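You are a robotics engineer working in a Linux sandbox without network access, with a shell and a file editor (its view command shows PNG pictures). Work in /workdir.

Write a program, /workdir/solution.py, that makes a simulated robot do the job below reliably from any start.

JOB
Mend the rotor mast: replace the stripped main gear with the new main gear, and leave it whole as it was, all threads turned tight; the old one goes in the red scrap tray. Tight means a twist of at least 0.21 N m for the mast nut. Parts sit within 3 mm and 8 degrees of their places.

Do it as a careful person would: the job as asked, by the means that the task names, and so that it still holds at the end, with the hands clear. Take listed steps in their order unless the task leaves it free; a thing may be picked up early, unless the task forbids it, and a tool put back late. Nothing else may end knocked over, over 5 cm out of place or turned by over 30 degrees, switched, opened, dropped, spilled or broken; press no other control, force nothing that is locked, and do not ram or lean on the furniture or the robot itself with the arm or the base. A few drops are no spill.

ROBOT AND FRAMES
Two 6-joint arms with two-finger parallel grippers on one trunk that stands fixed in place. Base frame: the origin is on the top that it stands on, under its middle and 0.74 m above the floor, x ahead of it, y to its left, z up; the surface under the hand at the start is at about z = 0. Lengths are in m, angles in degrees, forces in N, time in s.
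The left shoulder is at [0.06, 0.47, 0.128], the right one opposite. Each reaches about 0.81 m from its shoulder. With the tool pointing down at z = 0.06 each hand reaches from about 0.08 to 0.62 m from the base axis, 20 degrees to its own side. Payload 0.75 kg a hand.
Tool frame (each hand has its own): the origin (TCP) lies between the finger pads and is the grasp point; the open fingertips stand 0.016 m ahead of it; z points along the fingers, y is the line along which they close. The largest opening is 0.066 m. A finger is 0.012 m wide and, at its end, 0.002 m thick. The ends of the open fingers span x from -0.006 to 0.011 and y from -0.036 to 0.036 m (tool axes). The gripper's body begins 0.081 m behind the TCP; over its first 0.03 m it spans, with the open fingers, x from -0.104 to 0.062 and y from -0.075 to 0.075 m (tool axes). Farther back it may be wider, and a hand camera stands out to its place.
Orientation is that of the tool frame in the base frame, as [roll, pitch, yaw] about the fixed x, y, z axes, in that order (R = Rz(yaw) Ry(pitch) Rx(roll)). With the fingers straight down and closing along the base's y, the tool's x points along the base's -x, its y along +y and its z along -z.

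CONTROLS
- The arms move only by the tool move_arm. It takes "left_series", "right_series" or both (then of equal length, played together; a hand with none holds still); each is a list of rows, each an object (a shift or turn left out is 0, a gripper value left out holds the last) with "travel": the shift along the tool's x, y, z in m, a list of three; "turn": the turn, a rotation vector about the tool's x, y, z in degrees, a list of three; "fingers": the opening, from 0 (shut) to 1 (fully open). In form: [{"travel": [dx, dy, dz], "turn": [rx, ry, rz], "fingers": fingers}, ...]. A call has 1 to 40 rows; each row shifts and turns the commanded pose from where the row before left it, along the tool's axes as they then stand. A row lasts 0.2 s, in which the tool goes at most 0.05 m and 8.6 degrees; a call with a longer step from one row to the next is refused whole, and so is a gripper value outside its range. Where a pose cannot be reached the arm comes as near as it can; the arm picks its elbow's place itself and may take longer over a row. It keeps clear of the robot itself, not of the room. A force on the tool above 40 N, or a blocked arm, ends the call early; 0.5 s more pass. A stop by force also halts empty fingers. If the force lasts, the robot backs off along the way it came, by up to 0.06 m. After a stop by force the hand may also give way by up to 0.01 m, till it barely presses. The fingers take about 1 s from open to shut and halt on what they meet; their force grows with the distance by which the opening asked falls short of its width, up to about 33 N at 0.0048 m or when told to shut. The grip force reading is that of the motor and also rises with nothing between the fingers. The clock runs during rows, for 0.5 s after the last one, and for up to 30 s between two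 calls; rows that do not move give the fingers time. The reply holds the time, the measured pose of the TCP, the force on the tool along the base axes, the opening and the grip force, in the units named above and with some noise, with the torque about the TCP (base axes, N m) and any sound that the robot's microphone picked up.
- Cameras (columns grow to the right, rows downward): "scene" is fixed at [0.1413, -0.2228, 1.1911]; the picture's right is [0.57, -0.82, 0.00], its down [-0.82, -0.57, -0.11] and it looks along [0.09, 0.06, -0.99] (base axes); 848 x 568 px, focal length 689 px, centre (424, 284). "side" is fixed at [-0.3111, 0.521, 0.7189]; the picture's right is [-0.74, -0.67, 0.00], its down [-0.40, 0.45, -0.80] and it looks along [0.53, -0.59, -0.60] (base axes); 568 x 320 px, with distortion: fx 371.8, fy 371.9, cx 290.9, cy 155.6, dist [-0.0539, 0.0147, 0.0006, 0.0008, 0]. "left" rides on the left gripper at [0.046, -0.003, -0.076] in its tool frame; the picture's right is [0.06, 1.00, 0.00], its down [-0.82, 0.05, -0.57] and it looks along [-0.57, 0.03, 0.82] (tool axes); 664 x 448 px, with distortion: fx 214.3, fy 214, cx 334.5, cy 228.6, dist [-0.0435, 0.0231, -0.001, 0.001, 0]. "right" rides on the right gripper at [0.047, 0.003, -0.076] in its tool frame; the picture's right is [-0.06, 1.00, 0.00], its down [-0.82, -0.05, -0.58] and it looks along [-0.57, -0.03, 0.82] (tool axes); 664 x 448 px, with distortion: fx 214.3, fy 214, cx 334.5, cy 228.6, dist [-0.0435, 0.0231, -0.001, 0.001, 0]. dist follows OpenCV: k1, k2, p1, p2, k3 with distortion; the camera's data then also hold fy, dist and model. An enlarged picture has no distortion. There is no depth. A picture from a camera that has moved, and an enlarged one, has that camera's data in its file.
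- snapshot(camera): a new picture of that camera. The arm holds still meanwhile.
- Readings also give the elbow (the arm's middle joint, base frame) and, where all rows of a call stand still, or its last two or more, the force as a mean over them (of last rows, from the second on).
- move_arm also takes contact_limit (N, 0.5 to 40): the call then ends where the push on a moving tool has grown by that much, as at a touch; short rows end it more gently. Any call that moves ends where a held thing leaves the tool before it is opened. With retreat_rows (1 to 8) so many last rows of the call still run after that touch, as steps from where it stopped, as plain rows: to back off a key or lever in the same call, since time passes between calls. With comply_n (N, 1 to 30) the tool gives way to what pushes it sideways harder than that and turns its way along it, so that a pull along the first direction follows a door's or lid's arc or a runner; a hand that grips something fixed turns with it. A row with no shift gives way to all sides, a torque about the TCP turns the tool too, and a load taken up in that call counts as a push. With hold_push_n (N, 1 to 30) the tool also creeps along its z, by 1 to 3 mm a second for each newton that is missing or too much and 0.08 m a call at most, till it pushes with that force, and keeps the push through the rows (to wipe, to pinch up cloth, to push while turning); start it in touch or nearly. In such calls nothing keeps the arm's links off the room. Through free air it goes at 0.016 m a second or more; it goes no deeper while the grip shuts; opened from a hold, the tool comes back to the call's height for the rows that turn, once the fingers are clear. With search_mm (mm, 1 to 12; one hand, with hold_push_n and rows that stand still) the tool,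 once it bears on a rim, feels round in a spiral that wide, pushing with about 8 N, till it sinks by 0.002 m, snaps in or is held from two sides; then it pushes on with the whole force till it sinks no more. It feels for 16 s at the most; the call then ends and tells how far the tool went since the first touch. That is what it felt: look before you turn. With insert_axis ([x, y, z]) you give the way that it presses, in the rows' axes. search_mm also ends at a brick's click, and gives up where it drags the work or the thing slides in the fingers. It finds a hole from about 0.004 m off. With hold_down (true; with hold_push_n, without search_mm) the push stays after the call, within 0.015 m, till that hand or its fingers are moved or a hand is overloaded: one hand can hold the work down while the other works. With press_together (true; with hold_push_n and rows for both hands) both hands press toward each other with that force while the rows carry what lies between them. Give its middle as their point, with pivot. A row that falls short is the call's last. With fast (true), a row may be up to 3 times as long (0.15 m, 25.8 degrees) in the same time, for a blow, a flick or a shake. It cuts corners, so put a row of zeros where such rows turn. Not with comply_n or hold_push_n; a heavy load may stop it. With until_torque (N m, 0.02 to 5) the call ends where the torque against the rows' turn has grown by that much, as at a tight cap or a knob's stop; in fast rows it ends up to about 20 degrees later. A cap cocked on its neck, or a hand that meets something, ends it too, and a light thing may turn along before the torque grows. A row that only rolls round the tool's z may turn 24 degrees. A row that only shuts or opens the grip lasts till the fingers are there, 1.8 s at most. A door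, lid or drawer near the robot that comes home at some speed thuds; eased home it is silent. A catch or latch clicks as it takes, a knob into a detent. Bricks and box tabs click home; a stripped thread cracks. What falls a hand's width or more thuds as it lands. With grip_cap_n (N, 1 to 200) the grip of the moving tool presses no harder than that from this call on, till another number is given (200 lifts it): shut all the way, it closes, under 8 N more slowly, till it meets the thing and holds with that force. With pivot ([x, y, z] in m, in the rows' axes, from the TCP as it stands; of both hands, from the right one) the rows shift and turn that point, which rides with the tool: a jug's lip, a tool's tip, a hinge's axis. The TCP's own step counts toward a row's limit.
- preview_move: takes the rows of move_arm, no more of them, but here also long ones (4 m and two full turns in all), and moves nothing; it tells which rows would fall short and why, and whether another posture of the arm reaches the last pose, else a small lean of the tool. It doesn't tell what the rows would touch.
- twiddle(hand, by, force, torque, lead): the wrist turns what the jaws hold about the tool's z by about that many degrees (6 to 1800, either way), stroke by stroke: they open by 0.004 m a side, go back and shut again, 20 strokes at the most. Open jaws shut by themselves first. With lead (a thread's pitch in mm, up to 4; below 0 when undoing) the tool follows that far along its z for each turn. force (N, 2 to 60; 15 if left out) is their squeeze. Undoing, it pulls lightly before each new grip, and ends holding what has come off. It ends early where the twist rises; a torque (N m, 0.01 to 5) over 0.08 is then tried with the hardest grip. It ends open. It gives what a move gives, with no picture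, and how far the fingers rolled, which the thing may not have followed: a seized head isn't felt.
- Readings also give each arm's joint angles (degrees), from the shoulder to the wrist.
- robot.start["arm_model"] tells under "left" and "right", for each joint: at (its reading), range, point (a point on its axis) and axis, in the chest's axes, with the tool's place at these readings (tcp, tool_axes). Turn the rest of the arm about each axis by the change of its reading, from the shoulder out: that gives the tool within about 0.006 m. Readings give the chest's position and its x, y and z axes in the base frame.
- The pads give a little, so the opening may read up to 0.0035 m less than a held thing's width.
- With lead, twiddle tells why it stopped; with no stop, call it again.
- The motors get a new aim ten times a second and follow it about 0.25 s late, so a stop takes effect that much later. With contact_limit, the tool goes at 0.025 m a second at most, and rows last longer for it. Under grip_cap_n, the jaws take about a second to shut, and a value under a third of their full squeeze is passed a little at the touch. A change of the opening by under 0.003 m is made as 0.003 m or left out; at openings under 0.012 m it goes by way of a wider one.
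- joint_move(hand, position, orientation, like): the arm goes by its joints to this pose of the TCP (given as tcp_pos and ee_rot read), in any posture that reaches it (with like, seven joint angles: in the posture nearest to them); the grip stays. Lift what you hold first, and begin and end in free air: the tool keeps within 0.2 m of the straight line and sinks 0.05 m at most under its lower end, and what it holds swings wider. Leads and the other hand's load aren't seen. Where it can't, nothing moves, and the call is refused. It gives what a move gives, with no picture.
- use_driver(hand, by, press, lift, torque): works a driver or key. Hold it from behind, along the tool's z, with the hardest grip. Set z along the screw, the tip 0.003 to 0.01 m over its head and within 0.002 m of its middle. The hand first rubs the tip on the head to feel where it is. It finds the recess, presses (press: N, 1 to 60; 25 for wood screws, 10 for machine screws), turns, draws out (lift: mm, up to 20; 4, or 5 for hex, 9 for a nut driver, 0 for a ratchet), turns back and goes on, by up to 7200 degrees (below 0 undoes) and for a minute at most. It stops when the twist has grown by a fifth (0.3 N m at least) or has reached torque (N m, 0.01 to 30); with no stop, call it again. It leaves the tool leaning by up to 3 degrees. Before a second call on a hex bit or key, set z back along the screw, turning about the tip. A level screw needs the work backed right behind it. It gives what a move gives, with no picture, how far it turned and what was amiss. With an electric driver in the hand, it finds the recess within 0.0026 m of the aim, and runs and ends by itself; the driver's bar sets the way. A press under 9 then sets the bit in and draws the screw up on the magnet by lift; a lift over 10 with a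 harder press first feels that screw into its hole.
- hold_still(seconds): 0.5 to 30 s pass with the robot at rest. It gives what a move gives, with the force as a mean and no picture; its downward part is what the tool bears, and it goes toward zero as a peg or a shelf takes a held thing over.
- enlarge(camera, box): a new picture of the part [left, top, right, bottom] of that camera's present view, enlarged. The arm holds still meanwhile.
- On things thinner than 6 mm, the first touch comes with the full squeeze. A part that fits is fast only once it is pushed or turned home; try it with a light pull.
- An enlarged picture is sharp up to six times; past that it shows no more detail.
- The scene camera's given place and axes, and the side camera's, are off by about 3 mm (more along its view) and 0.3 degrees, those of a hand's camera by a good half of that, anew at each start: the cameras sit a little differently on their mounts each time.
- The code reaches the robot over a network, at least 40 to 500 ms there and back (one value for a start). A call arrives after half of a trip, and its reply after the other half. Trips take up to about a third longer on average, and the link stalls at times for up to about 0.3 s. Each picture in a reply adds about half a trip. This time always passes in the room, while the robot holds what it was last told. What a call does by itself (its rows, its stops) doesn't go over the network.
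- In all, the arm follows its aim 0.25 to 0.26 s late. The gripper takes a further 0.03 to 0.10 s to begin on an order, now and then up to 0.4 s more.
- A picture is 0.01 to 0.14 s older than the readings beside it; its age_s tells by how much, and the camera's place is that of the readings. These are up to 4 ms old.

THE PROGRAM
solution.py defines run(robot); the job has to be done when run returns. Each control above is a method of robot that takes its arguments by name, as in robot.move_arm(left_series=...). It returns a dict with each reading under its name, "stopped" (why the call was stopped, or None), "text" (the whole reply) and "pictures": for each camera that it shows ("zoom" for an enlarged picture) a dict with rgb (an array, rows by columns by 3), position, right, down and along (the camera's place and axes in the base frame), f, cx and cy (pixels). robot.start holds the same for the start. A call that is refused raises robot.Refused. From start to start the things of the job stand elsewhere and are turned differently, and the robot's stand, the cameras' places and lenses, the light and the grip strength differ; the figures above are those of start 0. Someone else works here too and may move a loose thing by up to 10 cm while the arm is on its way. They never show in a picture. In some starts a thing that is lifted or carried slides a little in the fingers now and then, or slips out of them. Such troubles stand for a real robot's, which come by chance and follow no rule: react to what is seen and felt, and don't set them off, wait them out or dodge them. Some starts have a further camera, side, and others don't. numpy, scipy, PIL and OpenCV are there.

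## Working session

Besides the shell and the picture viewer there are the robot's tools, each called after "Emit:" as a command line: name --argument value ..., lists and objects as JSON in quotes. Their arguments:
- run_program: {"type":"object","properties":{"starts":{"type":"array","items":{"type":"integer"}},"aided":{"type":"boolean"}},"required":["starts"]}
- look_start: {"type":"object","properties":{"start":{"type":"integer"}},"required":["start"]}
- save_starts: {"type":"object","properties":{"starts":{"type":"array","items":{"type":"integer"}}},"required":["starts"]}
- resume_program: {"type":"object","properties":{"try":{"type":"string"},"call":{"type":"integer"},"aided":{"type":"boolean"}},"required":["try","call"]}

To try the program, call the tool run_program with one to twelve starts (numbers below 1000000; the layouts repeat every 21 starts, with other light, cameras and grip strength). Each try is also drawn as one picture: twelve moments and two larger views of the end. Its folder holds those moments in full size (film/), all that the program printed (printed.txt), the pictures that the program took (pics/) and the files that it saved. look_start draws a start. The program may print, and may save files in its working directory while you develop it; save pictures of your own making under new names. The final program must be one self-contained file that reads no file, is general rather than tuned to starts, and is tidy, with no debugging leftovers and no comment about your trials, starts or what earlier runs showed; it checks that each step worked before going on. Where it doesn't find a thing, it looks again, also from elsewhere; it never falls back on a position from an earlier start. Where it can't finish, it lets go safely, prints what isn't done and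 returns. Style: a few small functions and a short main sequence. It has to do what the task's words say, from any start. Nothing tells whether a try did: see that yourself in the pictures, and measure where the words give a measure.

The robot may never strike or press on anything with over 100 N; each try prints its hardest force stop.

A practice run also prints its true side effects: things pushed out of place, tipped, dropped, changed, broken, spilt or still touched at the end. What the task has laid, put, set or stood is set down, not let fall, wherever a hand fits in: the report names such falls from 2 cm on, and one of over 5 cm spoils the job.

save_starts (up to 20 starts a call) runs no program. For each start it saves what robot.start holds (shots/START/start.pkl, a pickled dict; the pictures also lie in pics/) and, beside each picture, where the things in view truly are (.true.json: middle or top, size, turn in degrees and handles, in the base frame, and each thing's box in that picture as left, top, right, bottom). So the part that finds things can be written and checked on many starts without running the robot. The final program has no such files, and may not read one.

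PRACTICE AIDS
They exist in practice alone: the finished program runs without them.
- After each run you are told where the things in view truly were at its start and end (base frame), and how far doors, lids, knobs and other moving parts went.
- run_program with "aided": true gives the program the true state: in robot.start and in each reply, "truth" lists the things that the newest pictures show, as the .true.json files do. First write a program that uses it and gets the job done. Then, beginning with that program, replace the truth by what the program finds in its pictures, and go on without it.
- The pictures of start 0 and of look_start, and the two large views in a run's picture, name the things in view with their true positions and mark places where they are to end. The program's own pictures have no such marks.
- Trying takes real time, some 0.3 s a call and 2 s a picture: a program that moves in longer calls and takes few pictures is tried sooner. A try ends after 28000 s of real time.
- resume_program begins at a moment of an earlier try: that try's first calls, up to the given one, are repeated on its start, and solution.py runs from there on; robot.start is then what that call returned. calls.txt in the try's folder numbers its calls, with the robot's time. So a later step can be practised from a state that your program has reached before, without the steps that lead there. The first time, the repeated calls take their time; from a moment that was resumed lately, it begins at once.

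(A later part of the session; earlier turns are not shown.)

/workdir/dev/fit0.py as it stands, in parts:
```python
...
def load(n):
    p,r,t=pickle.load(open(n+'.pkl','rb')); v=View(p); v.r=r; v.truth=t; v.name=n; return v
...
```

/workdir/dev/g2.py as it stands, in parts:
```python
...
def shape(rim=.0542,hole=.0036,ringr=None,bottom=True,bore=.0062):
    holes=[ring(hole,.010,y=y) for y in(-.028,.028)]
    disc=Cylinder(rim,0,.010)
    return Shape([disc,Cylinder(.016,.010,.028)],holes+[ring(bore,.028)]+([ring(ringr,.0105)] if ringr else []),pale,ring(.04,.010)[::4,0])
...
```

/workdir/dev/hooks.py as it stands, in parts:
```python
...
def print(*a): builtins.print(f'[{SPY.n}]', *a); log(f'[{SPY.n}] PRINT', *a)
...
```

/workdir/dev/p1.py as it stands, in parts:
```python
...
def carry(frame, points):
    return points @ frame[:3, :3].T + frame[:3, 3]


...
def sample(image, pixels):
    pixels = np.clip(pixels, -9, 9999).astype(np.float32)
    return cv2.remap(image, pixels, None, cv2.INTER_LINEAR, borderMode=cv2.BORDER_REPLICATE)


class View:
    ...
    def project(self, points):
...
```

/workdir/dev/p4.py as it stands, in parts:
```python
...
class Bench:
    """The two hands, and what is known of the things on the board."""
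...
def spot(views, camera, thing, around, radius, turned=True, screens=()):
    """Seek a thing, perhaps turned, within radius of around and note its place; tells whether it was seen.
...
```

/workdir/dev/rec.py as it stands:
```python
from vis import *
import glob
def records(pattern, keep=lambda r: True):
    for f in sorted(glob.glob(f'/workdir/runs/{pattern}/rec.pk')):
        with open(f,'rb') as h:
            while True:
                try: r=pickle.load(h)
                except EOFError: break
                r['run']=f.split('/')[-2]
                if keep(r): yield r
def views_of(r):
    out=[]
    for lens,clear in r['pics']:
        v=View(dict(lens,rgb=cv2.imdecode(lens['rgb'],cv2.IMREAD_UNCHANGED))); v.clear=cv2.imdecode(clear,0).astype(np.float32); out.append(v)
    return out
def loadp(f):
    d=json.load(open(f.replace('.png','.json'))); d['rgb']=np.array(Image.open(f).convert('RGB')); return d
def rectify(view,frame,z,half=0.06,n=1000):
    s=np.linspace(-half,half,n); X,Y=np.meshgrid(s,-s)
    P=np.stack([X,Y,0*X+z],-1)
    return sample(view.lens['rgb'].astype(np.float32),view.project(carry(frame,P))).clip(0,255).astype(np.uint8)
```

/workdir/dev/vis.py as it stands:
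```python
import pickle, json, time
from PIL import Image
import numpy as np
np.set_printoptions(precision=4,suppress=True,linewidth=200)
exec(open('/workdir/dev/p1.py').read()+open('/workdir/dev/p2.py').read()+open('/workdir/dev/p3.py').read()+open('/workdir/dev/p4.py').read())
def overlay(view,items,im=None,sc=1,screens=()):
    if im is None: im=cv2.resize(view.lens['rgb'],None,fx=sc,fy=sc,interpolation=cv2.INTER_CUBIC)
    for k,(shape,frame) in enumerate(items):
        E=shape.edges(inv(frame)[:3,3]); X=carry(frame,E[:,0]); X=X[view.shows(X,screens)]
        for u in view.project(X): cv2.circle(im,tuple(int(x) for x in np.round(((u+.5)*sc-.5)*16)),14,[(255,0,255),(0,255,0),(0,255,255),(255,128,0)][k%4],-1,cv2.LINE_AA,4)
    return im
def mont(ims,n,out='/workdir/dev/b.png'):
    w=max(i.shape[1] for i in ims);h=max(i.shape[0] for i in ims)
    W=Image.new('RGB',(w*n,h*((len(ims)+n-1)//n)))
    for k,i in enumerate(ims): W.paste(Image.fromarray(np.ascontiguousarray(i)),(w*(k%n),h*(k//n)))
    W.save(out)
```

Emit:
run_program --starts '[201,208,204]' --aided true

```text
start 201: the program ran to its end; ended at 1280 s after 755 calls; force stops 0; side effects: none; picture: runs/033_start201/film.png
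truly, at the start (base frame, m): main gear middle [0.231, 0.144, 0.024], turned -115.0 degrees; bearing block middle [0.27, -0.08, 0.088], turned -90.0 degrees; swashplate middle [0.266, -0.08, 0.12], turned -90.0 degrees; rotor head middle [0.27, -0.08, 0.152], turned -90.0 degrees; mast nut middle [0.27, -0.08, 0.174], turned -90.0 degrees; stripped main gear middle [0.27, -0.08, 0.06], turned -90.0 degrees; red scrap tray inside top [0.285, -0.33, 0.014], turned -90.0 degrees; blue tool box lid middle [0.623, 0.355, 0.27], turned to -0.0 degrees (shut 0.0, open 100.0); scrap tray middle [0.285, -0.33, 0.023], turned -90.0 degrees; mast stand middle [0.27, -0.08, 0.093], turned -90.0 degrees; blue tool box middle [0.63, 0.352, 0.115], turned 65.0 degrees; rotor project board middle [0.325, -0.08, 0.01], turned -90.0 degrees; rotor leaflet middle [0.609, -0.366, 0.133], turned -89.0 degrees
truly, at the end (base frame, m): main gear middle [0.271, -0.081, 0.06], turned -90.0 degrees; bearing block middle [0.271, -0.081, 0.088], turned -90.0 degrees; swashplate middle [0.267, -0.08, 0.12], turned -90.0 degrees; rotor head middle [0.271, -0.08, 0.152], turned -90.0 degrees; mast nut middle [0.271, -0.08, 0.174], turned -125.0 degrees; stripped main gear middle [0.286, -0.328, 0.028], turned -90.0 degrees; red scrap tray inside top [0.285, -0.33, 0.014], turned -90.0 degrees; scrap tray middle [0.285, -0.33, 0.023], turned -90.0 degrees; blue tool box lid middle [0.623, 0.355, 0.27], turned to -0.0 degrees (shut 0.0, open 100.0); rotor leaflet middle [0.609, -0.366, 0.133], turned -89.0 degrees; blue tool box middle [0.63, 0.352, 0.115], turned 65.0 degrees
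truly, parts that move: blue tool box lid turns from 0 (shut) to 100 (open) degrees: -0 at the start, -0 to -0 on the way, -0 at the end
[313] the new gear is not where it was
[323] the left arm does not get to its goal
[438] the new gear does not go down the mast

start 208: the program ran to its end; ended at 1281 s after 666 calls; force stops 0; side effects: none; picture: runs/033_start208/film.png
truly, at the start (base frame, m): main gear middle [0.186, 0.215, 0.023], turned 94.0 degrees; swashplate middle [0.266, -0.08, 0.12], turned -90.0 degrees; rotor head middle [0.27, -0.08, 0.152], turned -90.0 degrees; mast nut middle [0.27, -0.08, 0.174], turned -90.0 degrees; stripped main gear middle [0.27, -0.08, 0.06], turned -90.0 degrees; red scrap tray inside top [0.285, -0.33, 0.014], turned -90.0 degrees; mast stand middle [0.27, -0.08, 0.093], turned -90.0 degrees; scrap tray middle [0.285, -0.33, 0.023], turned -90.0 degrees; rotor project board middle [0.325, -0.08, 0.01], turned -90.0 degrees; blue tool box lid middle [0.623, 0.355, 0.27], turned to -0.0 degrees (shut 0.0, open 100.0); blue tool box middle [0.63, 0.352, 0.115], turned 65.0 degrees; rotor leaflet middle [0.598, -0.389, 0.133], turned -92.0 degrees
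truly, at the end (base frame, m): main gear middle [0.271, -0.081, 0.06], turned 90.0 degrees; bearing block middle [0.27, -0.079, 0.088], turned -90.0 degrees; swashplate middle [0.266, -0.081, 0.12], turned -90.0 degrees; rotor head middle [0.27, -0.081, 0.152], turned -91.0 degrees; mast nut middle [0.27, -0.08, 0.174], turned -87.0 degrees; stripped main gear middle [0.289, -0.33, 0.028], turned -90.0 degrees; red scrap tray inside top [0.286, -0.33, 0.014], turned -90.0 degrees; scrap tray middle [0.286, -0.33, 0.023], turned -90.0 degrees; blue tool box lid middle [0.623, 0.355, 0.27], turned to -0.0 degrees (shut 0.0, open 100.0); rotor leaflet middle [0.598, -0.389, 0.133], turned -92.0 degrees; blue tool box middle [0.63, 0.352, 0.115], turned 65.0 degrees; mast stand middle [0.27, -0.08, 0.093], turned -90.0 degrees
truly, parts that move: blue tool box lid turns from 0 (shut) to 100 (open) degrees: -0 at the start, -0 to -0 on the way, -0 at the end; blue tool box latch turns from 0 (shut) to 80 (open) degrees: -0 at the start, -0 to -0 on the way, -0 at the end
[358] the new gear does not go down the mast

start 204: the program ran to its end; ended at 1027 s after 593 calls; force stops 0; side effects: none; picture: runs/033_start204/film.png
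truly, at the start (base frame, m): main gear middle [0.321, 0.178, 0.024], turned 168.0 degrees; bearing block middle [0.27, -0.03, 0.088], turned -90.0 degrees; swashplate middle [0.266, -0.03, 0.12], turned -90.0 degrees; rotor head middle [0.27, -0.03, 0.152], turned -90.0 degrees; mast nut middle [0.27, -0.03, 0.174], turned -90.0 degrees; stripped main gear middle [0.27, -0.03, 0.06], turned -90.0 degrees; red scrap tray inside top [0.285, -0.28, 0.014], turned -90.0 degrees; blue tool box lid middle [0.623, 0.405, 0.27], turned to -0.0 degrees (shut 0.0, open 100.0); scrap tray middle [0.285, -0.28, 0.023], turned -90.0 degrees; blue tool box middle [0.631, 0.402, 0.115], turned 65.0 degrees; mast stand middle [0.27, -0.03, 0.093], turned -90.0 degrees; rotor project board middle [0.325, -0.03, 0.01], turned -90.0 degrees; rotor leaflet middle [0.567, -0.391, 0.133], turned -90.0 degrees
truly, at the end (base frame, m): main gear middle [0.27, -0.031, 0.06], turned -90.0 degrees; bearing block middle [0.27, -0.03, 0.088], turned -90.0 degrees; swashplate middle [0.266, -0.031, 0.12], turned -90.0 degrees; rotor head middle [0.27, -0.031, 0.152], turned -90.0 degrees; mast nut middle [0.27, -0.031, 0.174], turned -88.0 degrees; stripped main gear middle [0.285, -0.274, 0.028], turned -90.0 degrees; red scrap tray inside top [0.285, -0.28, 0.014], turned -90.0 degrees; scrap tray middle [0.285, -0.28, 0.023], turned -90.0 degrees; rotor leaflet middle [0.567, -0.391, 0.133], turned -90.0 degrees; blue tool box lid middle [0.623, 0.405, 0.27], turned to -0.0 degrees (shut 0.0, open 100.0); blue tool box middle [0.631, 0.402, 0.115], turned 65.0 degrees
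truly, parts that move: blue tool box lid turns from 0 (shut) to 100 (open) degrees: -0 at the start, -0 to -0 on the way, -0 at the end
[435] the rotor head is not where it was
```

```bash
cd /workdir/runs && awk '/==== step 7/,/==== step 8/' 033_start208/log.txt | grep -v "  move" | cut -c1-210
```

```text
==== step 7 fit the new gear at call 243 (842 s, cpu 50)
[246] look True s0.85 shift [6.9 1.9 0.2] [ 2.8 -0.7 -1.9] at [ 57. 303. 219.]
[249] look True s0.88 shift [-0.2  0.7  1. ] [ 0.1  0.1 -0. ] at [ -1. 123. 223.]
[250] whereabouts new gear 0 [ 0.  0. 46.] y0.0 l0.0 
[252] look True s0.88 shift [0.3 0.2 0.5] [-0.1  0.1  0. ] at [ -1.  -0. 225.]
[253] spot new gear False r0.006 c0 s0.20 t-1.00 [ 0.  0. 46.] y0.0 l0.0 |est-true [  84. -295.   37.] ty184.0 tt9
[253] whereabouts new gear 1 [110. 130.  10.] y0.0 l0.0 
[256] look True s0.94 shift [-0.2  0.1 -0.8] [0. 0. 0.] at [110. 129. 133.]
[256] spot new gear False r0.12 c0 s0.25 t-1.00 [110. 130.  10.] y0.0 l0.0 |est-true [ 194. -165.    1.] ty184.0 tt9
[256] whereabouts new gear 2 [-50. 130.  10.] y0.0 l0.0 
[261] look True s0.86 shift [ 0.  -0.3  0.3] [ 0.   0.  -0.1] at [-50. 130. 140.]
[261] spot new gear False r0.12 c0 s0.43 t-1.00 [-50. 130.  10.] y0.0 l0.0 |est-true [  34. -165.    1.] ty184.0 tt9
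[261] whereabouts new gear 3 [110. 270.  10.] y0.0 l0.0 
[266] look True s0.95 shift [ 0.4 -0.2 -0.3] [ 0. -0.  0.] at [109. 270. 139.]
[266] spot new gear False r0.12 c0 s0.16 t-1.00 [110. 270.  10.] y0.0 l0.0 |est-true [194. -25.   1.] ty184.0 tt9
[266] whereabouts new gear 4 [-50. 270.  10.] y0.0 l0.0 
[268] look True s0.83 shift [-0.1  0.3  0.2] [ 0. -0. -0.] at [-51. 272. 141.]
[268] spot new gear True r0.12 c0 s0.56 t1.00 [-82.1 294.6   9.1] y-6.6 l8.1 |est-true [-0.1 -0.6 -0. ] ty184.0 tt9
[272] look True s0.77 shift [ 0.4 -0.  -0.2] [ 0. -0.  0.] at [-84. 292.  68.]
[273] spot new gear True r0.01 c0 s0.69 t1.00 [-81.4 294.9   8.1] y3.2 l9.3 |est-true [ 0.3 -0.1 -1.1] ty184.0 tt9
[279] look True s0.99 shift [-0.2 -0.3 -0.1] [-0.1  0.1  0. ] at [ 71. 195.  92.]
[280] hold True new gear s0.72 w0.031 d [0.6 0.1 0.1] [ 0.1 -0.1 -0.2] part [ 69.9 198.6  61.3] y0.6 l0.5 |est-true [-0.  -0.3 -0.7] ty181.0 tt1
[282] lower x1 -0.8 part [ 70.  200.3   9.2] y0.1 l0.2 F[-0.6, 3.0, 17.5]
[290] look True s0.87 shift [0.3 0.2 0.5] [-0. -0.  0.] at [ -1.   1. 223.]
[292] look True s0.83 shift [-0.4  0.2 -0. ] [ 0.   0.1 -0. ] at [  0.   0. 143.]
[292] whereabouts new gear 0 [ 70.  200.3  10. ] y0.1 l0.0 skipped
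[295] whereabouts new gear 1 [ 0.  0. 46.] y0.1 l0.0 
[297] look True s0.88 shift [ 0.3  0.2 -0. ] [0. 0. 0.] at [ -1.  -1. 226.]
[298] spot new gear False r0.006 c0 s0.20 t-1.00 [ 0.  0. 46.] y0.1 l0.0 |est-true [ -69. -201.   36.] ty181.0 tt0
[298] whereabouts new gear 2 [110. 130.  10.] y0.1 l0.0 
[301] look True s0.94 shift [ 0.1 -0.3 -0.6] [ 0. -0. -0.] at [110. 130. 137.]
[301] spot new gear True r0.12 c0 s0.55 t1.00 [ 69.7 200.7   9.3] y-83.3 l2.2 |est-true [ 0.7  0.2 -0.7] ty181.0 tt0
[307] look True s0.86 shift [ 0.3 -0.1 -0.2] [-0.1 -0.1  0. ] at [ 74. 204.  70.]
[308] spot new gear True r0.01 c0 s0.60 t1.00 [ 69.8 200.3   9.6] y-83.8 l0.1 |est-true [ 0.8 -0.7 -0.4] ty181.0 tt0
[317] look True s0.82 shift [ 0.  -0.3  0.6] [-0.1 -0.   0. ] at [ -3.   4. 232.]
[318] hold True new gear s0.53 w0.031 d [-0.4  0.1 -0.6] [ 1.1 -0.   1.6] part [ -1.6   1.3 202.1] y-1.8 l0.1 |est-true [-0.7 -0.7 -0.9] ty265.0 tt0
[328] lower x6 12.6 part [ 0.7 -1.5 58.6] y-0.1 l0.5 F[-1.2, 6.6, 12.6]
[333] look True s0.75 shift [ 0.1  0.3 -0.2] [0.1 0.  0. ] at [ -1.   3. 230.]
[334] hold True new gear s0.55 w0.031 d [ 0.  -0.  -0.1] [0.7 0.1 0.9] part [ -0.    1.1 199.8] y-1.1 l0.2 |est-true [-0.  -0.9 -1.2] ty267.0 tt1
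[341] lower x6 12.4 part [ 1.1 -1.3 58.4] y-0.1 l0.1 F[-2.0, 10.4, 14.0]
[346] look True s0.78 shift [-0.   0.  -0.3] [0. 0. 0.] at [ -1.   2. 228.]
[347] hold True new gear s0.56 w0.031 d [-0. -0.  0.] [ 2.1 -0.2  3.2] part [ -0.4  -0.7 197.8] y-3.8 l0.2 |est-true [-0.3 -0.7 -0.2] ty268.0 tt0
[355] lower x6 12.1 part [ 1.3 -1.3 58.1] y-0.3 l0.3 F[-1.7, 5.3, 12.3]
[358] PRINT the new gear does not go down the mast
[362] look True s0.89 shift [-0.3 -0.6 -0.5] [ 0.1  0.1 -0.2] at [ 68. 200.  88.]
[363] hold True new gear s0.57 w0.031 d [ 0. -0.  0.] [-2.4  0.  -4. ] part [ 69.4 198.3  57.4] y4.2 l0.5 |est-true [ 0.5 -0.7 -0.6] ty-88.0 tt1
[365] lower x1 -0.7 part [ 69.7 197.5   9.3] y-0.2 l0.6 F[-4.0, 5.4, 15.0]
[374] look True s0.86 shift [-0.1  0.6  0.3] [-0.  -0.2  0. ] at [ 51. 301. 220.]
[377] look True s0.86 shift [-0.4  0.1  0.2] [-0. -0.  0.] at [ -0. 119. 223.]
[377] whereabouts new gear 0 [ 69.7 197.5  10. ] y-0.2 l0.0 skipped
[378] whereabouts new gear 1 [ 0.  0. 46.] y-0.2 l0.0 
[380] look True s0.88 shift [ 0.5  0.5 -0.1] [0.  0.1 0.1] at [  2.   1. 228.]
[381] spot new gear False r0.006 c0 s0.23 t-1.00 [ 0.  0. 46.] y-0.2 l0.0 |est-true [ -68. -198.   36.] ty267.0 tt0
[381] whereabouts new gear 2 [110. 130.  10.] y-0.2 l0.0 
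[384] look True s0.95 shift [-0.2 -0.3 -0.6] [ 0.   0.  -0.1] at [111. 129. 137.]
[384] spot new gear True r0.12 c0 s0.71 t1.00 [ 68.1 198.6  10. ] y86.0 l2.0 |est-true [ 0.3  1.  -0. ] ty267.0 tt0
[390] look True s0.79 shift [-0.1  0.4 -0. ] [ 0.1  0.  -0. ] at [ 71. 198.  70.]
[391] spot new gear True r0.01 c0 s0.72 t1.00 [ 68.4 198.7   9.3] y87.9 l0.2 |est-true [ 0.4  0.7 -0.7] ty267.0 tt0
[398] look True s0.78 shift [-0.8  0.1  0.1] [-0.   0.1 -0.1] at [ 68. 197.  89.]
[399] hold True new gear s0.69 w0.0304 d [0.5 0.1 0.1] [ 0.2 -0.   0.1] part [ 69.3 200.4  58.2] y-0.3 l0.2 |est-true [-0.6 -0.7 -0.8] ty179.0 tt0
[401] lower x1 -0.6 part [ 69.5 200.7   9.4] y0.1 l0.2 F[-1.2, 1.9, 17.0]
[409] look True s0.87 shift [ 0.8 -0.   0.9] [-0.2 -0.1  0.1] at [  0.   0. 223.]
[411] look True s0.82 shift [-0.4 -0.2 -0. ] [-0.  0.  0.] at [ -1.   2. 142.]
[411] whereabouts new gear 0 [ 69.5 200.7  10. ] y0.1 l0.0 skipped
[414] whereabouts new gear 1 [ 0.  0. 46.] y0.1 l0.0 
[416] look True s0.85 shift [0.6 0.3 0.1] [0.  0.  0.1] at [  1.   0. 225.]
[417] spot new gear False r0.006 c0 s0.18 t-1.00 [ 0.  0. 46.] y0.1 l0.0 |est-true [ -70. -201.   36.] ty179.0 tt0
[417] whereabouts new gear 2 [110. 130.  10.] y0.1 l0.0 
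[420] look True s0.95 shift [ 0.1 -0.5 -0.7] [ 0. -0. -0.] at [111. 129. 137.]
[420] spot new gear True r0.12 c0 s0.64 t1.00 [ 69.8 201.    9.9] y0.2 l1.6 |est-true [-0.1  0.4 -0.1] ty179.0 tt0
[426] look True s0.86 shift [1.1 0.1 0.3] [-0.1 -0.2  0.1] at [ 70. 204.  71.]
[427] spot new gear True r0.01 c0 s0.67 t1.00 [ 70.  200.7   9.4] y-1.0 l0.1 |est-true [-0.  -0.3 -0.6] ty179.0 tt0
[436] look True s0.77 shift [-0.4  0.1 -0.3] [ 0.   0.1 -0. ] at [ -1.   5. 231.]
[437] hold True new gear s0.69 w0.031 d [-0.3  0.2 -0.4] [-0.4 -0.3 -0.5] part [  0.7   2.3 200.3] y0.7 l0.5 |est-true [-0.4 -0.7 -0.7] ty181.0 tt0
[445] lower x7 -1.0 part [ 1.1 -1.4 45. ] y-0.1 l0.5 F[-1.6, 4.7, 11.4]
[449] look True s0.43 shift [-0.6  0.1  0.1] [ 0.  -0.1 -0.2] at [ -0.  -1. 110.]
[450] spot new gear True r0.006 c0 s0.64 t1.00 [ 0.6 -1.  44.4] y-0.6 l0.1 |est-true [-0.4 -0.  -1.6] ty180.0 tt0
==== step 8 refit the block at call 453 (1501 s, cpu 101)
```

```bash
cd /workdir/runs && awk '/==== step 7/,/==== step 8/' 033_start201/log.txt | grep -v "  move" | cut -c1-210; grep -h "r0.45" 032_*/log.txt | grep -E "block|head|swash|nut" | cut -c1-90
```

```text
==== step 7 fit the new gear at call 247 (815 s, cpu 51)
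[250] look True s0.82 shift [-2.4  2.7  1.6] [-0.5  1.7  3.9] at [ 48. 302. 222.]
[253] look True s0.82 shift [0.7 0.  0.3] [ 0.1  0.  -0. ] at [  0. 120. 220.]
[255] whereabouts new gear 0 [ 0.  0. 46.] y0.0 l0.0 
[257] look True s0.87 shift [-0.2  0.4 -0.1] [ 0. -0.  0.] at [ -2.   1. 222.]
[258] spot new gear False r0.006 c0 s0.17 t-1.00 [ 0.  0. 46.] y0.0 l0.0 |est-true [  39. -224.   36.] ty-25.0 tt0
[258] whereabouts new gear 1 [110. 130.  10.] y0.0 l0.0 
[261] look True s0.94 shift [ 0.1 -0.5  0.2] [-0.1 -0.   0. ] at [112. 128. 137.]
[261] spot new gear False r0.12 c0 s0.23 t-1.00 [110. 130.  10.] y0.0 l0.0 |est-true [149. -94.   0.] ty-25.0 tt0
[261] whereabouts new gear 2 [-50. 130.  10.] y0.0 l0.0 
[266] look True s0.84 shift [-0.1 -0.1 -0.1] [ 0.  0. -0.] at [-50. 131. 141.]
[266] spot new gear False r0.12 c0 s0.27 t-1.00 [-50. 130.  10.] y0.0 l0.0 |est-true [-11. -94.   0.] ty-25.0 tt0
[266] whereabouts new gear 3 [110. 270.  10.] y0.0 l0.0 
[271] look True s0.90 shift [-0.4 -0.3  0.1] [-0.1  0.1  0. ] at [111. 269. 139.]
[271] spot new gear False r0.12 c0 s0.19 t-1.00 [110. 270.  10.] y0.0 l0.0 |est-true [149.  46.   0.] ty-25.0 tt0
[271] whereabouts new gear 4 [-50. 270.  10.] y0.0 l0.0 
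[273] look True s0.84 shift [-0.2  0.3 -0.2] [ 0.1 -0.  -0.1] at [-50. 270. 137.]
[273] spot new gear True r0.12 c0 s0.62 t1.00 [-38.7 224.2  10.5] y-25.1 l0.7 |est-true [0.2 0.4 0.5] ty-25.0 tt0
[277] look True s0.79 shift [ 0.2  0.3 -0.3] [-0.  -0.   0.1] at [-37. 222.  72.]
[278] spot new gear True r0.01 c0 s0.69 t1.00 [-38.9 223.9   9.4] y-25.6 l0.1 |est-true [ 0.  -0.1 -0.6] ty-25.0 tt0
[284] look True s0.93 shift [ 0.2 -0.1  0.2] [-0. -0.  0.] at [ 72. 198.  91.]
[285] hold True new gear s0.70 w0.0304 d [0.3 0.3 0.1] [-0.  -0.1  0.1] part [ 69.5 200.   59.9] y-0.1 l0.4 |est-true [-0.4  0.1 -0.1] ty0.0 tt0
[287] lower x1 -0.5 part [ 70.3 200.    9.5] y0.2 l0.1 F[0.0, 2.3, 16.2]
[295] look True s0.84 shift [ 0.4  0.6 -0. ] [ 0.1 -0.   0.1] at [ -1.   0. 223.]
[297] look True s0.83 shift [-0.5  0.2 -0. ] [ 0.   0.  -0.1] at [ -1.   1. 143.]
[297] whereabouts new gear 0 [ 70.3 200.   10. ] y0.2 l0.0 skipped
[300] whereabouts new gear 1 [ 0.  0. 46.] y0.2 l0.0 
[302] look True s0.86 shift [0.3 0.1 0.3] [-0.  -0.   0.1] at [ -0.   0. 224.]
[303] spot new gear False r0.006 c0 s0.19 t-1.00 [ 0.  0. 46.] y0.2 l0.0 |est-true [ -70. -200.   36.] ty1.0 tt0
[303] whereabouts new gear 2 [110. 130.  10.] y0.2 l0.0 
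[306] look True s0.94 shift [-0.3 -0.5 -0. ] [-0.   0.  -0.1] at [111. 130. 135.]
[306] spot new gear True r0.12 c0 s0.54 t1.00 [ 70.5 198.5   9.4] y-78.4 l3.9 |est-true [-0.1 -0.8 -0.6] ty1.0 tt0
[311] MOVED main gear [0.34, 0.12, 0.024] (call 310) -> [0.274, 0.067, 0.024] yaw -89.0->-88.0 tilt 0
[312] look True s0.70 shift [ 0.6 -0.2 -0.2] [-0.1 -0.1 -0. ] at [ 72. 202.  70.]
[313] spot new gear False r0.01 c0 s0.17 t-1.00 [ 70.5 198.5   9.4] y-78.4 l3.9 |est-true [65.9 52.2 -0.6] ty2.0 tt0
[313] PRINT the new gear is not where it was
[317] !! None left hand out of reach, approached as far as the arm can: row 3 (row 3: joint 6 at its end (1 is at the shoulder); short by 0.001 m and 8.0 degrees) [('left', array([ 72., 200.,  98.]), [0.34, 0.1
[317] roll 123 True q6 -174.8 tw 0.00 at [ 71.7 200.5 100.2] w0.0516 F[0.7, -0.8, -2.4]
[322] !! None left hand out of reach, approached as far as the arm can: row 15 (row 15: joint 5 at its end (1 is at the shoulder); short by 0.016 m and 6.0 degrees) [('left', array([135., 180., 216.]), [0.3581,
[323] !! None left hand out of reach, approached as far as the arm can: row 1 (row 1: joint 5 at its end (1 is at the shoulder); short by 0.013 m and 7.0 degrees) [('left', array([ 89., 213., 242.]), [0.3578, 0
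[323] PRINT the left arm does not get to its goal
[324] !! None left hand out of reach, approached as far as the arm can: row 1 (row 1: joint 5 at its end (1 is at the shoulder); short by 0.011 m and 5.0 degrees) [('left', array([ 89., 213., 242.]), [0.3609, 0
[330] look True s0.86 shift [ 0.2 -0.2  0.2] [-0.   0.1  0. ] at [ 51. 298. 215.]
[337] look True s0.85 shift [ 0.1 -0.1 -0.1] [ 0.1 -0.   0. ] at [  4. 116. 216.]
[337] whereabouts new gear 0 [ 70.5 198.5   9.4] y-78.4 l3.9 skipped
[339] whereabouts new gear 1 [ 0.  0. 46.] y-78.4 l0.0 
[341] look True s0.86 shift [-0.2  0.4 -0. ] [0.  0.  0.1] at [  1.  -2. 222.]
[342] spot new gear False r0.006 c0 s0.23 t-1.00 [ 0.  0. 46.] y-78.4 l0.0 |est-true [  -4. -147.   36.] ty2.0 tt0
[342] whereabouts new gear 2 [110. 130.  10.] y-78.4 l0.0 
[345] look True s0.94 shift [ 0.1 -0.2 -0.3] [-0. -0. -0.] at [112. 128. 138.]
[345] spot new gear True r0.12 c0 s0.64 t1.00 [  4.4 146.3   9.2] y2.5 l2.1 |est-true [ 0.1 -0.2 -0.8] ty2.0 tt0
[351] look True s0.90 shift [-0.3  0.2  0. ] [0. 0. 0.] at [  6. 144.  72.]
[352] spot new gear True r0.01 c0 s0.67 t1.00 [  4.3 146.7   9.3] y0.9 l0.2 |est-true [ 0.3 -0.2 -0.7] ty2.0 tt0
[362] look True s0.98 shift [-0.1 -0.2  0.1] [-0.1  0.  -0. ] at [ 70. 197.  90.]
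[363] hold True new gear s0.72 w0.0313 d [0.2 0.4 0.3] [ 0.   0.2 -0.1] part [ 69.1 200.5  59.1] y-0.1 l0.4 |est-true [0.1 0.4 0.1] ty0.0 tt1
[365] lower x1 -0.7 part [ 70.6 199.    9.3] y0.0 l0.1 F[0.0, 0.7, 15.4]
[373] look True s0.86 shift [0.4 0.4 0.1] [ 0.  -0.   0.1] at [  0.  -0. 224.]
[375] look True s0.81 shift [-0.3  0.1 -0.3] [ 0. -0. -0.] at [  1.  -1. 140.]
[375] whereabouts new gear 0 [ 70.6 199.   10. ] y0.0 l0.0 skipped
[378] whereabouts new gear 1 [ 0.  0. 46.] y0.0 l0.0 
[380] look True s0.88 shift [0.  0.1 0.1] [ 0. -0.  0.] at [  1.   1. 228.]
[381] spot new gear False r0.006 c0 s0.20 t-1.00 [ 0.  0. 46.] y0.0 l0.0 |est-true [ -71. -199.   36.] ty0.0 tt0
[381] whereabouts new gear 2 [110. 130.  10.] y0.0 l0.0 
[384] look True s0.95 shift [ 0.  -0.5  0.1] [-0.1 -0.  -0.1] at [110. 129. 135.]
[384] spot new gear True r0.12 c0 s0.51 t1.00 [ 71.  198.7   9.7] y-78.5 l2.4 |est-true [-0.2  0.3 -0.3] ty0.0 tt0
[390] look True s0.72 shift [ 0.5 -0.4  0. ] [-0.1 -0.1 -0. ] at [ 73. 200.  71.]
[391] spot new gear True r0.01 c0 s0.66 t1.00 [ 70.2 198.    9.8] y-60.7 l0.2 |est-true [-0.9 -1.  -0.2] ty0.0 tt0
[400] look True s0.77 shift [-0.1  0.  -0.4] [ 0.  0. -0.] at [ -2.   4. 231.]
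[401] hold True new gear s0.63 w0.031 d [-1.1  0.3 -1. ] [-0.2 -0.  -0.6] part [ -1.2   0.6 201.6] y0.5 l0.2 |est-true [-0.2 -0.4 -0.4] ty61.0 tt0
[409] lower x6 12.8 part [ 0.2 -1.9 58.8] y0.3 l0.7 F[-0.4, 0.5, 9.1]
[414] look True s0.67 shift [ 0.2  0.1 -0.2] [ 0. -0.  0.] at [ -1.   4. 229.]
[415] hold True new gear s0.61 w0.031 d [ 0.1  0.  -0. ] [0.  0.4 0.1] part [  0.1   1.  199.8] y-0.2 l0.7 |est-true [ 0.1 -1.2 -0.2] ty60.0 tt1
[422] lower x6 12.5 part [ 0.1 -2.1 58.6] y0.2 l0.8 F[-2.0, 2.6, 8.6]
[427] look True s0.76 shift [-0.   0.1  0. ] [ 0. -0. -0.] at [  1.   4. 230.]
[428] hold True new gear s0.62 w0.031 d [ 0.2  0.  -0.1] [-0.1  0.7 -0. ] part [  1.4   0.8 200.2] y0.1 l0.8 |est-true [-0.7 -0.3 -0.8] ty61.0 tt1
[435] lower x6 12.4 part [ 0.3 -2.  58.4] y0.2 l0.4 F[0.0, 3.9, 11.8]
[438] PRINT the new gear does not go down the mast
[442] look True s0.85 shift [ 0.  -0.7 -1.6] [-0.1 -0.4 -0.1] at [ 68. 203.  86.]
[443] hold True new gear s0.64 w0.031 d [ 0.1 -0.   0. ] [0.1 0.2 0.1] part [ 68.9 199.8  56. ] y-0.2 l0.2 |est-true [-0.1 -2.2 -2. ] ty60.0 tt1
[445] lower x1 -2.2 part [ 69.8 196.7   7.8] y-0.1 l0.6 F[-2.1, 0.7, 7.2]
[455] look True s0.86 shift [-0.1  2.1  1.3] [0.1 0.2 0.4] at [ 50. 302. 224.]
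[457] look True s0.84 shift [-0.1 -0.1  0.7] [ 0.1 -0.  -0.1] at [  1. 120. 221.]
[457] whereabouts new gear 0 [ 69.8 196.7  10. ] y-0.1 l0.0 skipped
[459] whereabouts new gear 1 [ 0.  0. 46.] y-0.1 l0.0 
[461] look True s0.87 shift [-0.5  0.1 -0.4] [0.1 0.1 0.1] at [  0.   0. 226.]
[462] spot new gear False r0.006 c0 s0.19 t-1.00 [ 0.  0. 46.] y-0.1 l0.0 |est-true [ -69. -198.   36.] ty61.0 tt0
[462] whereabouts new gear 2 [110. 130.  10.] y-0.1 l0.0 
[465] look True s0.95 shift [ 0.1 -0.2  0.3] [-0. -0.  0.] at [111. 129. 138.]
[465] spot new gear True r0.12 c0 s0.62 t1.00 [ 68.7 196.5   9.1] y62.3 l2.2 |est-true [-0.7 -1.1 -0.9] ty61.0 tt0
[471] look True s0.82 shift [-0.2  0.2 -0.1] [ 0.1  0.  -0. ] at [ 69. 195.  70.]
[472] spot new gear True r0.01 c0 s0.68 t1.00 [ 68.9 197.7   9.2] y61.4 l0.2 |est-true [-0.1 -0.3 -0.8] ty61.0 tt0
[481] look True s0.85 shift [-0.2  0.   0.3] [-0.1 -0.   0. ] at [ 70. 198.  89.]
[482] hold True new gear s0.69 w0.031 d [0.3 0.4 0. ] [0.  0.2 1.2] part [ 70.  201.2  58.5] y-1.3 l0.3 |est-true [ 0.   0.1 -0.5] ty-1.0 tt0
[484] lower x1 -0.5 part [ 70.  201.1   9.5] y-0.0 l0.3 F[-0.8, 1.6, 17.5]
[492] look True s0.85 shift [ 0.1  0.1 -0.4] [0.1 0.  0. ] at [ -1.   2. 224.]
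[494] look True s0.83 shift [-0.1  0.3 -0.1] [ 0. -0. -0.] at [  1.   1. 142.]
[494] whereabouts new gear 0 [ 70.  201.1  10. ] y-0.0 l0.0 skipped
[497] whereabouts new gear 1 [ 0.  0. 46.] y-0.0 l0.0 
[499] look True s0.84 shift [-0.  -0.1  0.2] [-0.1  0.1  0. ] at [ -1.   2. 226.]
[500] spot new gear False r0.006 c0 s0.19 t-1.00 [ 0.  0. 46.] y-0.0 l0.0 |est-true [ -70. -202.   36.] ty1.0 tt0
[500] whereabouts new gear 2 [110. 130.  10.] y-0.0 l0.0 
[503] look True s0.94 shift [ 0.4 -0.3 -0.3] [ 0.  -0.1 -0.1] at [112. 128. 135.]
[503] spot new gear True r0.12 c0 s0.61 t1.00 [ 69.5 201.7   9.7] y1.5 l2.0 |est-true [-0.3  0.2 -0.3] ty1.0 tt0
[509] look True s0.88 shift [0.  0.  0.2] [-0.   0.   0.1] at [ 66. 206.  69.]
[510] spot new gear True r0.01 c0 s0.70 t1.00 [ 69.8 200.4   9.4] y0.3 l0.1 |est-true [-0.2 -1.5 -0.6] ty1.0 tt0
[522] look True s0.82 shift [-0.1 -0.3  0. ] [-0.1  0.   0. ] at [  1.   4. 233.]
[523] hold True new gear s0.71 w0.031 d [-0.2  0.4 -0. ] [-0.  -0.4  0.2] part [  2.7   1.6 201.6] y-0.1 l0.6 |est-true [-0.5 -0.4 -0.4] ty0.0 tt0
[531] lower x7 -0.3 part [ 0.6 -1.6 45.7] y0.2 l0.4 F[-0.4, 0.1, 7.0]
[535] look True s0.43 shift [-0.1  0.8 -0. ] [ 0.1  0.  -0. ] at [  0.   1. 108.]
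[536] spot new gear True r0.006 c0 s0.65 t1.00 [ 0.6 -0.7 45. ] y0.3 l0.1 |est-true [-0.4 -0.7 -1. ] ty0.0 tt0
==== step 8 refit the block at call 539 (1601 s, cpu 115)
[298] spot bearing block False r0.45 c0 s0.41 t-1.00 [ -39.5 -124.7   10. ] y-89.7 l0.0 |e
[342] spot swashplate True r0.45 c0 s0.82 t1.00 [  40.6 -126.3    9.4] y29.8 l0.1 |est-tru
[377] spot rotor head False r0.45 c0 s0.85 t0.35 [131.2 -68.9  10. ] y-0.1 l0.0 |est-true 
[414] spot mast nut True r0.45 c0 s0.92 t1.00 [ 135.  -200.8    9.7] y0.0 l0.1 |est-true [
[304] spot bearing block False r0.45 c0 s0.44 t-1.00 [ -39.4 -124.6   10. ] y-89.9 l0.0 |e
[348] spot swashplate True r0.45 c0 s0.83 t1.00 [  40.8 -124.9    9.7] y38.4 l0.1 |est-tru
[383] spot rotor head True r0.45 c0 s0.80 t0.83 [128.1 -73.7   9.2] y-1.4 l4.7 |est-true [
[417] spot mast nut True r0.45 c0 s0.92 t1.00 [ 134.8 -199.9    9.5] y0.0 l0.1 |est-true [
[322] spot bearing block False r0.45 c0 s0.47 t-1.00 [ -40.  -124.6   10. ] y-90.0 l0.0 |e
[366] spot swashplate True r0.45 c0 s0.86 t1.00 [  39.9 -126.2    9.7] y29.7 l0.1 |est-tru
[400] spot rotor head True r0.45 c0 s0.84 t0.97 [129.6 -69.8  10.5] y0.2 l1.2 |est-true [-
[434] spot mast nut True r0.45 c0 s0.91 t1.00 [ 135.2 -198.1   10.1] y0.0 l0.1 |est-true [
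[300] spot bearing block False r0.45 c0 s0.51 t-1.00 [ -39.2 -124.5   10. ] y-89.8 l0.0 |e
[345] spot swashplate True r0.45 c0 s0.82 t1.00 [  40.2 -126.     9.3] y28.8 l0.2 |est-tru
[381] spot rotor head True r0.45 c0 s0.85 t0.71 [127.3 -69.8  10.8] y0.3 l3.8 |est-true [-
[416] spot mast nut True r0.45 c0 s0.90 t1.00 [ 135.1 -200.7    9.8] y0.0 l0.1 |est-true [
```

```bash
cd /workdir/dev && cat > u5.py <<'E'
from rec import *
import vis
s=pickle.load(open('/workdir/runs/033_start201/start.pk','rb'))
for side in ('left','right'):
    m=s['arm_model'][side]; print(side,np.dot(m['axis'][6],m['tool_axes'][2]),m['range'][6],m['at'][6])
_s=vis.search; L=[0]
def ss(*a): L[0]=_s(*a); return L[0]
vis.search=ss
class R: start={'arm_model':{'left':0,'right':0}}
vis.Hand=lambda *a:None
B=Bench(R); T={t.name:t for t in B.things}; tiles=[]
for r in records('032*',lambda r:r['radius']>.2 and r['thing'] in ('bearing block','rotor head')):
    th=T[r['thing']]; v=views_of(r)[0]; ok=vis.spot([v],r['camera'],th,r['around'],r['radius'])
    P=r['places']['block' if 'block' in th.name else 'head']
    print(r['run'],th.name,ok,L[0][:3,3].round(3),P[:3,3].round(3),np.median(sample(v.image,v.project(carry(inv(r['camera'])@P,th.shape.spots))[None])[0],0))
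    u=v.project(carry(inv(r['camera'])@P,np.array([[0,0,.014]])))[0].astype(int)
    im=overlay(v,[(th.shape,inv(r['camera'])@L[0])],sc=4)
    tiles.append(im[4*u[1]-220:4*u[1]+220,4*u[0]-220:4*u[0]+220])
mont(tiles,4,'a.png')
E
python u5.py
```

```text
left -0.99991582 [-175.0, 175.0] -0.21
right 0.99999634 [-175.0, 175.0] 48.75
032_start201 bearing block False [ 0.077 -0.19   0.01 ] [-0.04  -0.125  0.01 ] [211.6976 124.9    126.5859]
032_start201 rotor head False [ 0.118 -0.069  0.01 ] [ 0.131 -0.069  0.01 ] [68.4379 75.4621 86.5191]
032_start204 bearing block False [-0.048 -0.187  0.01 ] [-0.039 -0.125  0.01 ] [192.9351  79.3363  84.6011]
032_start204 rotor head True [ 0.128 -0.076  0.01 ] [ 0.13  -0.071  0.01 ] [41.8849 44.219  51.8153]
032_start208 bearing block False [-0.048 -0.183  0.01 ] [-0.04  -0.125  0.01 ] [142.734   59.4827  63.4275]
032_start208 rotor head True [ 0.128 -0.069  0.01 ] [ 0.13 -0.07  0.01] [28.6611 31.8072 37.8271]
032_start209 bearing block False [-0.048 -0.187  0.01 ] [-0.039 -0.125  0.01 ] [178.2548  94.1555  98.2452]
032_start209 rotor head True [ 0.125 -0.069  0.01 ] [ 0.129 -0.07   0.01 ] [47.8132 50.7592 59.9664]
```

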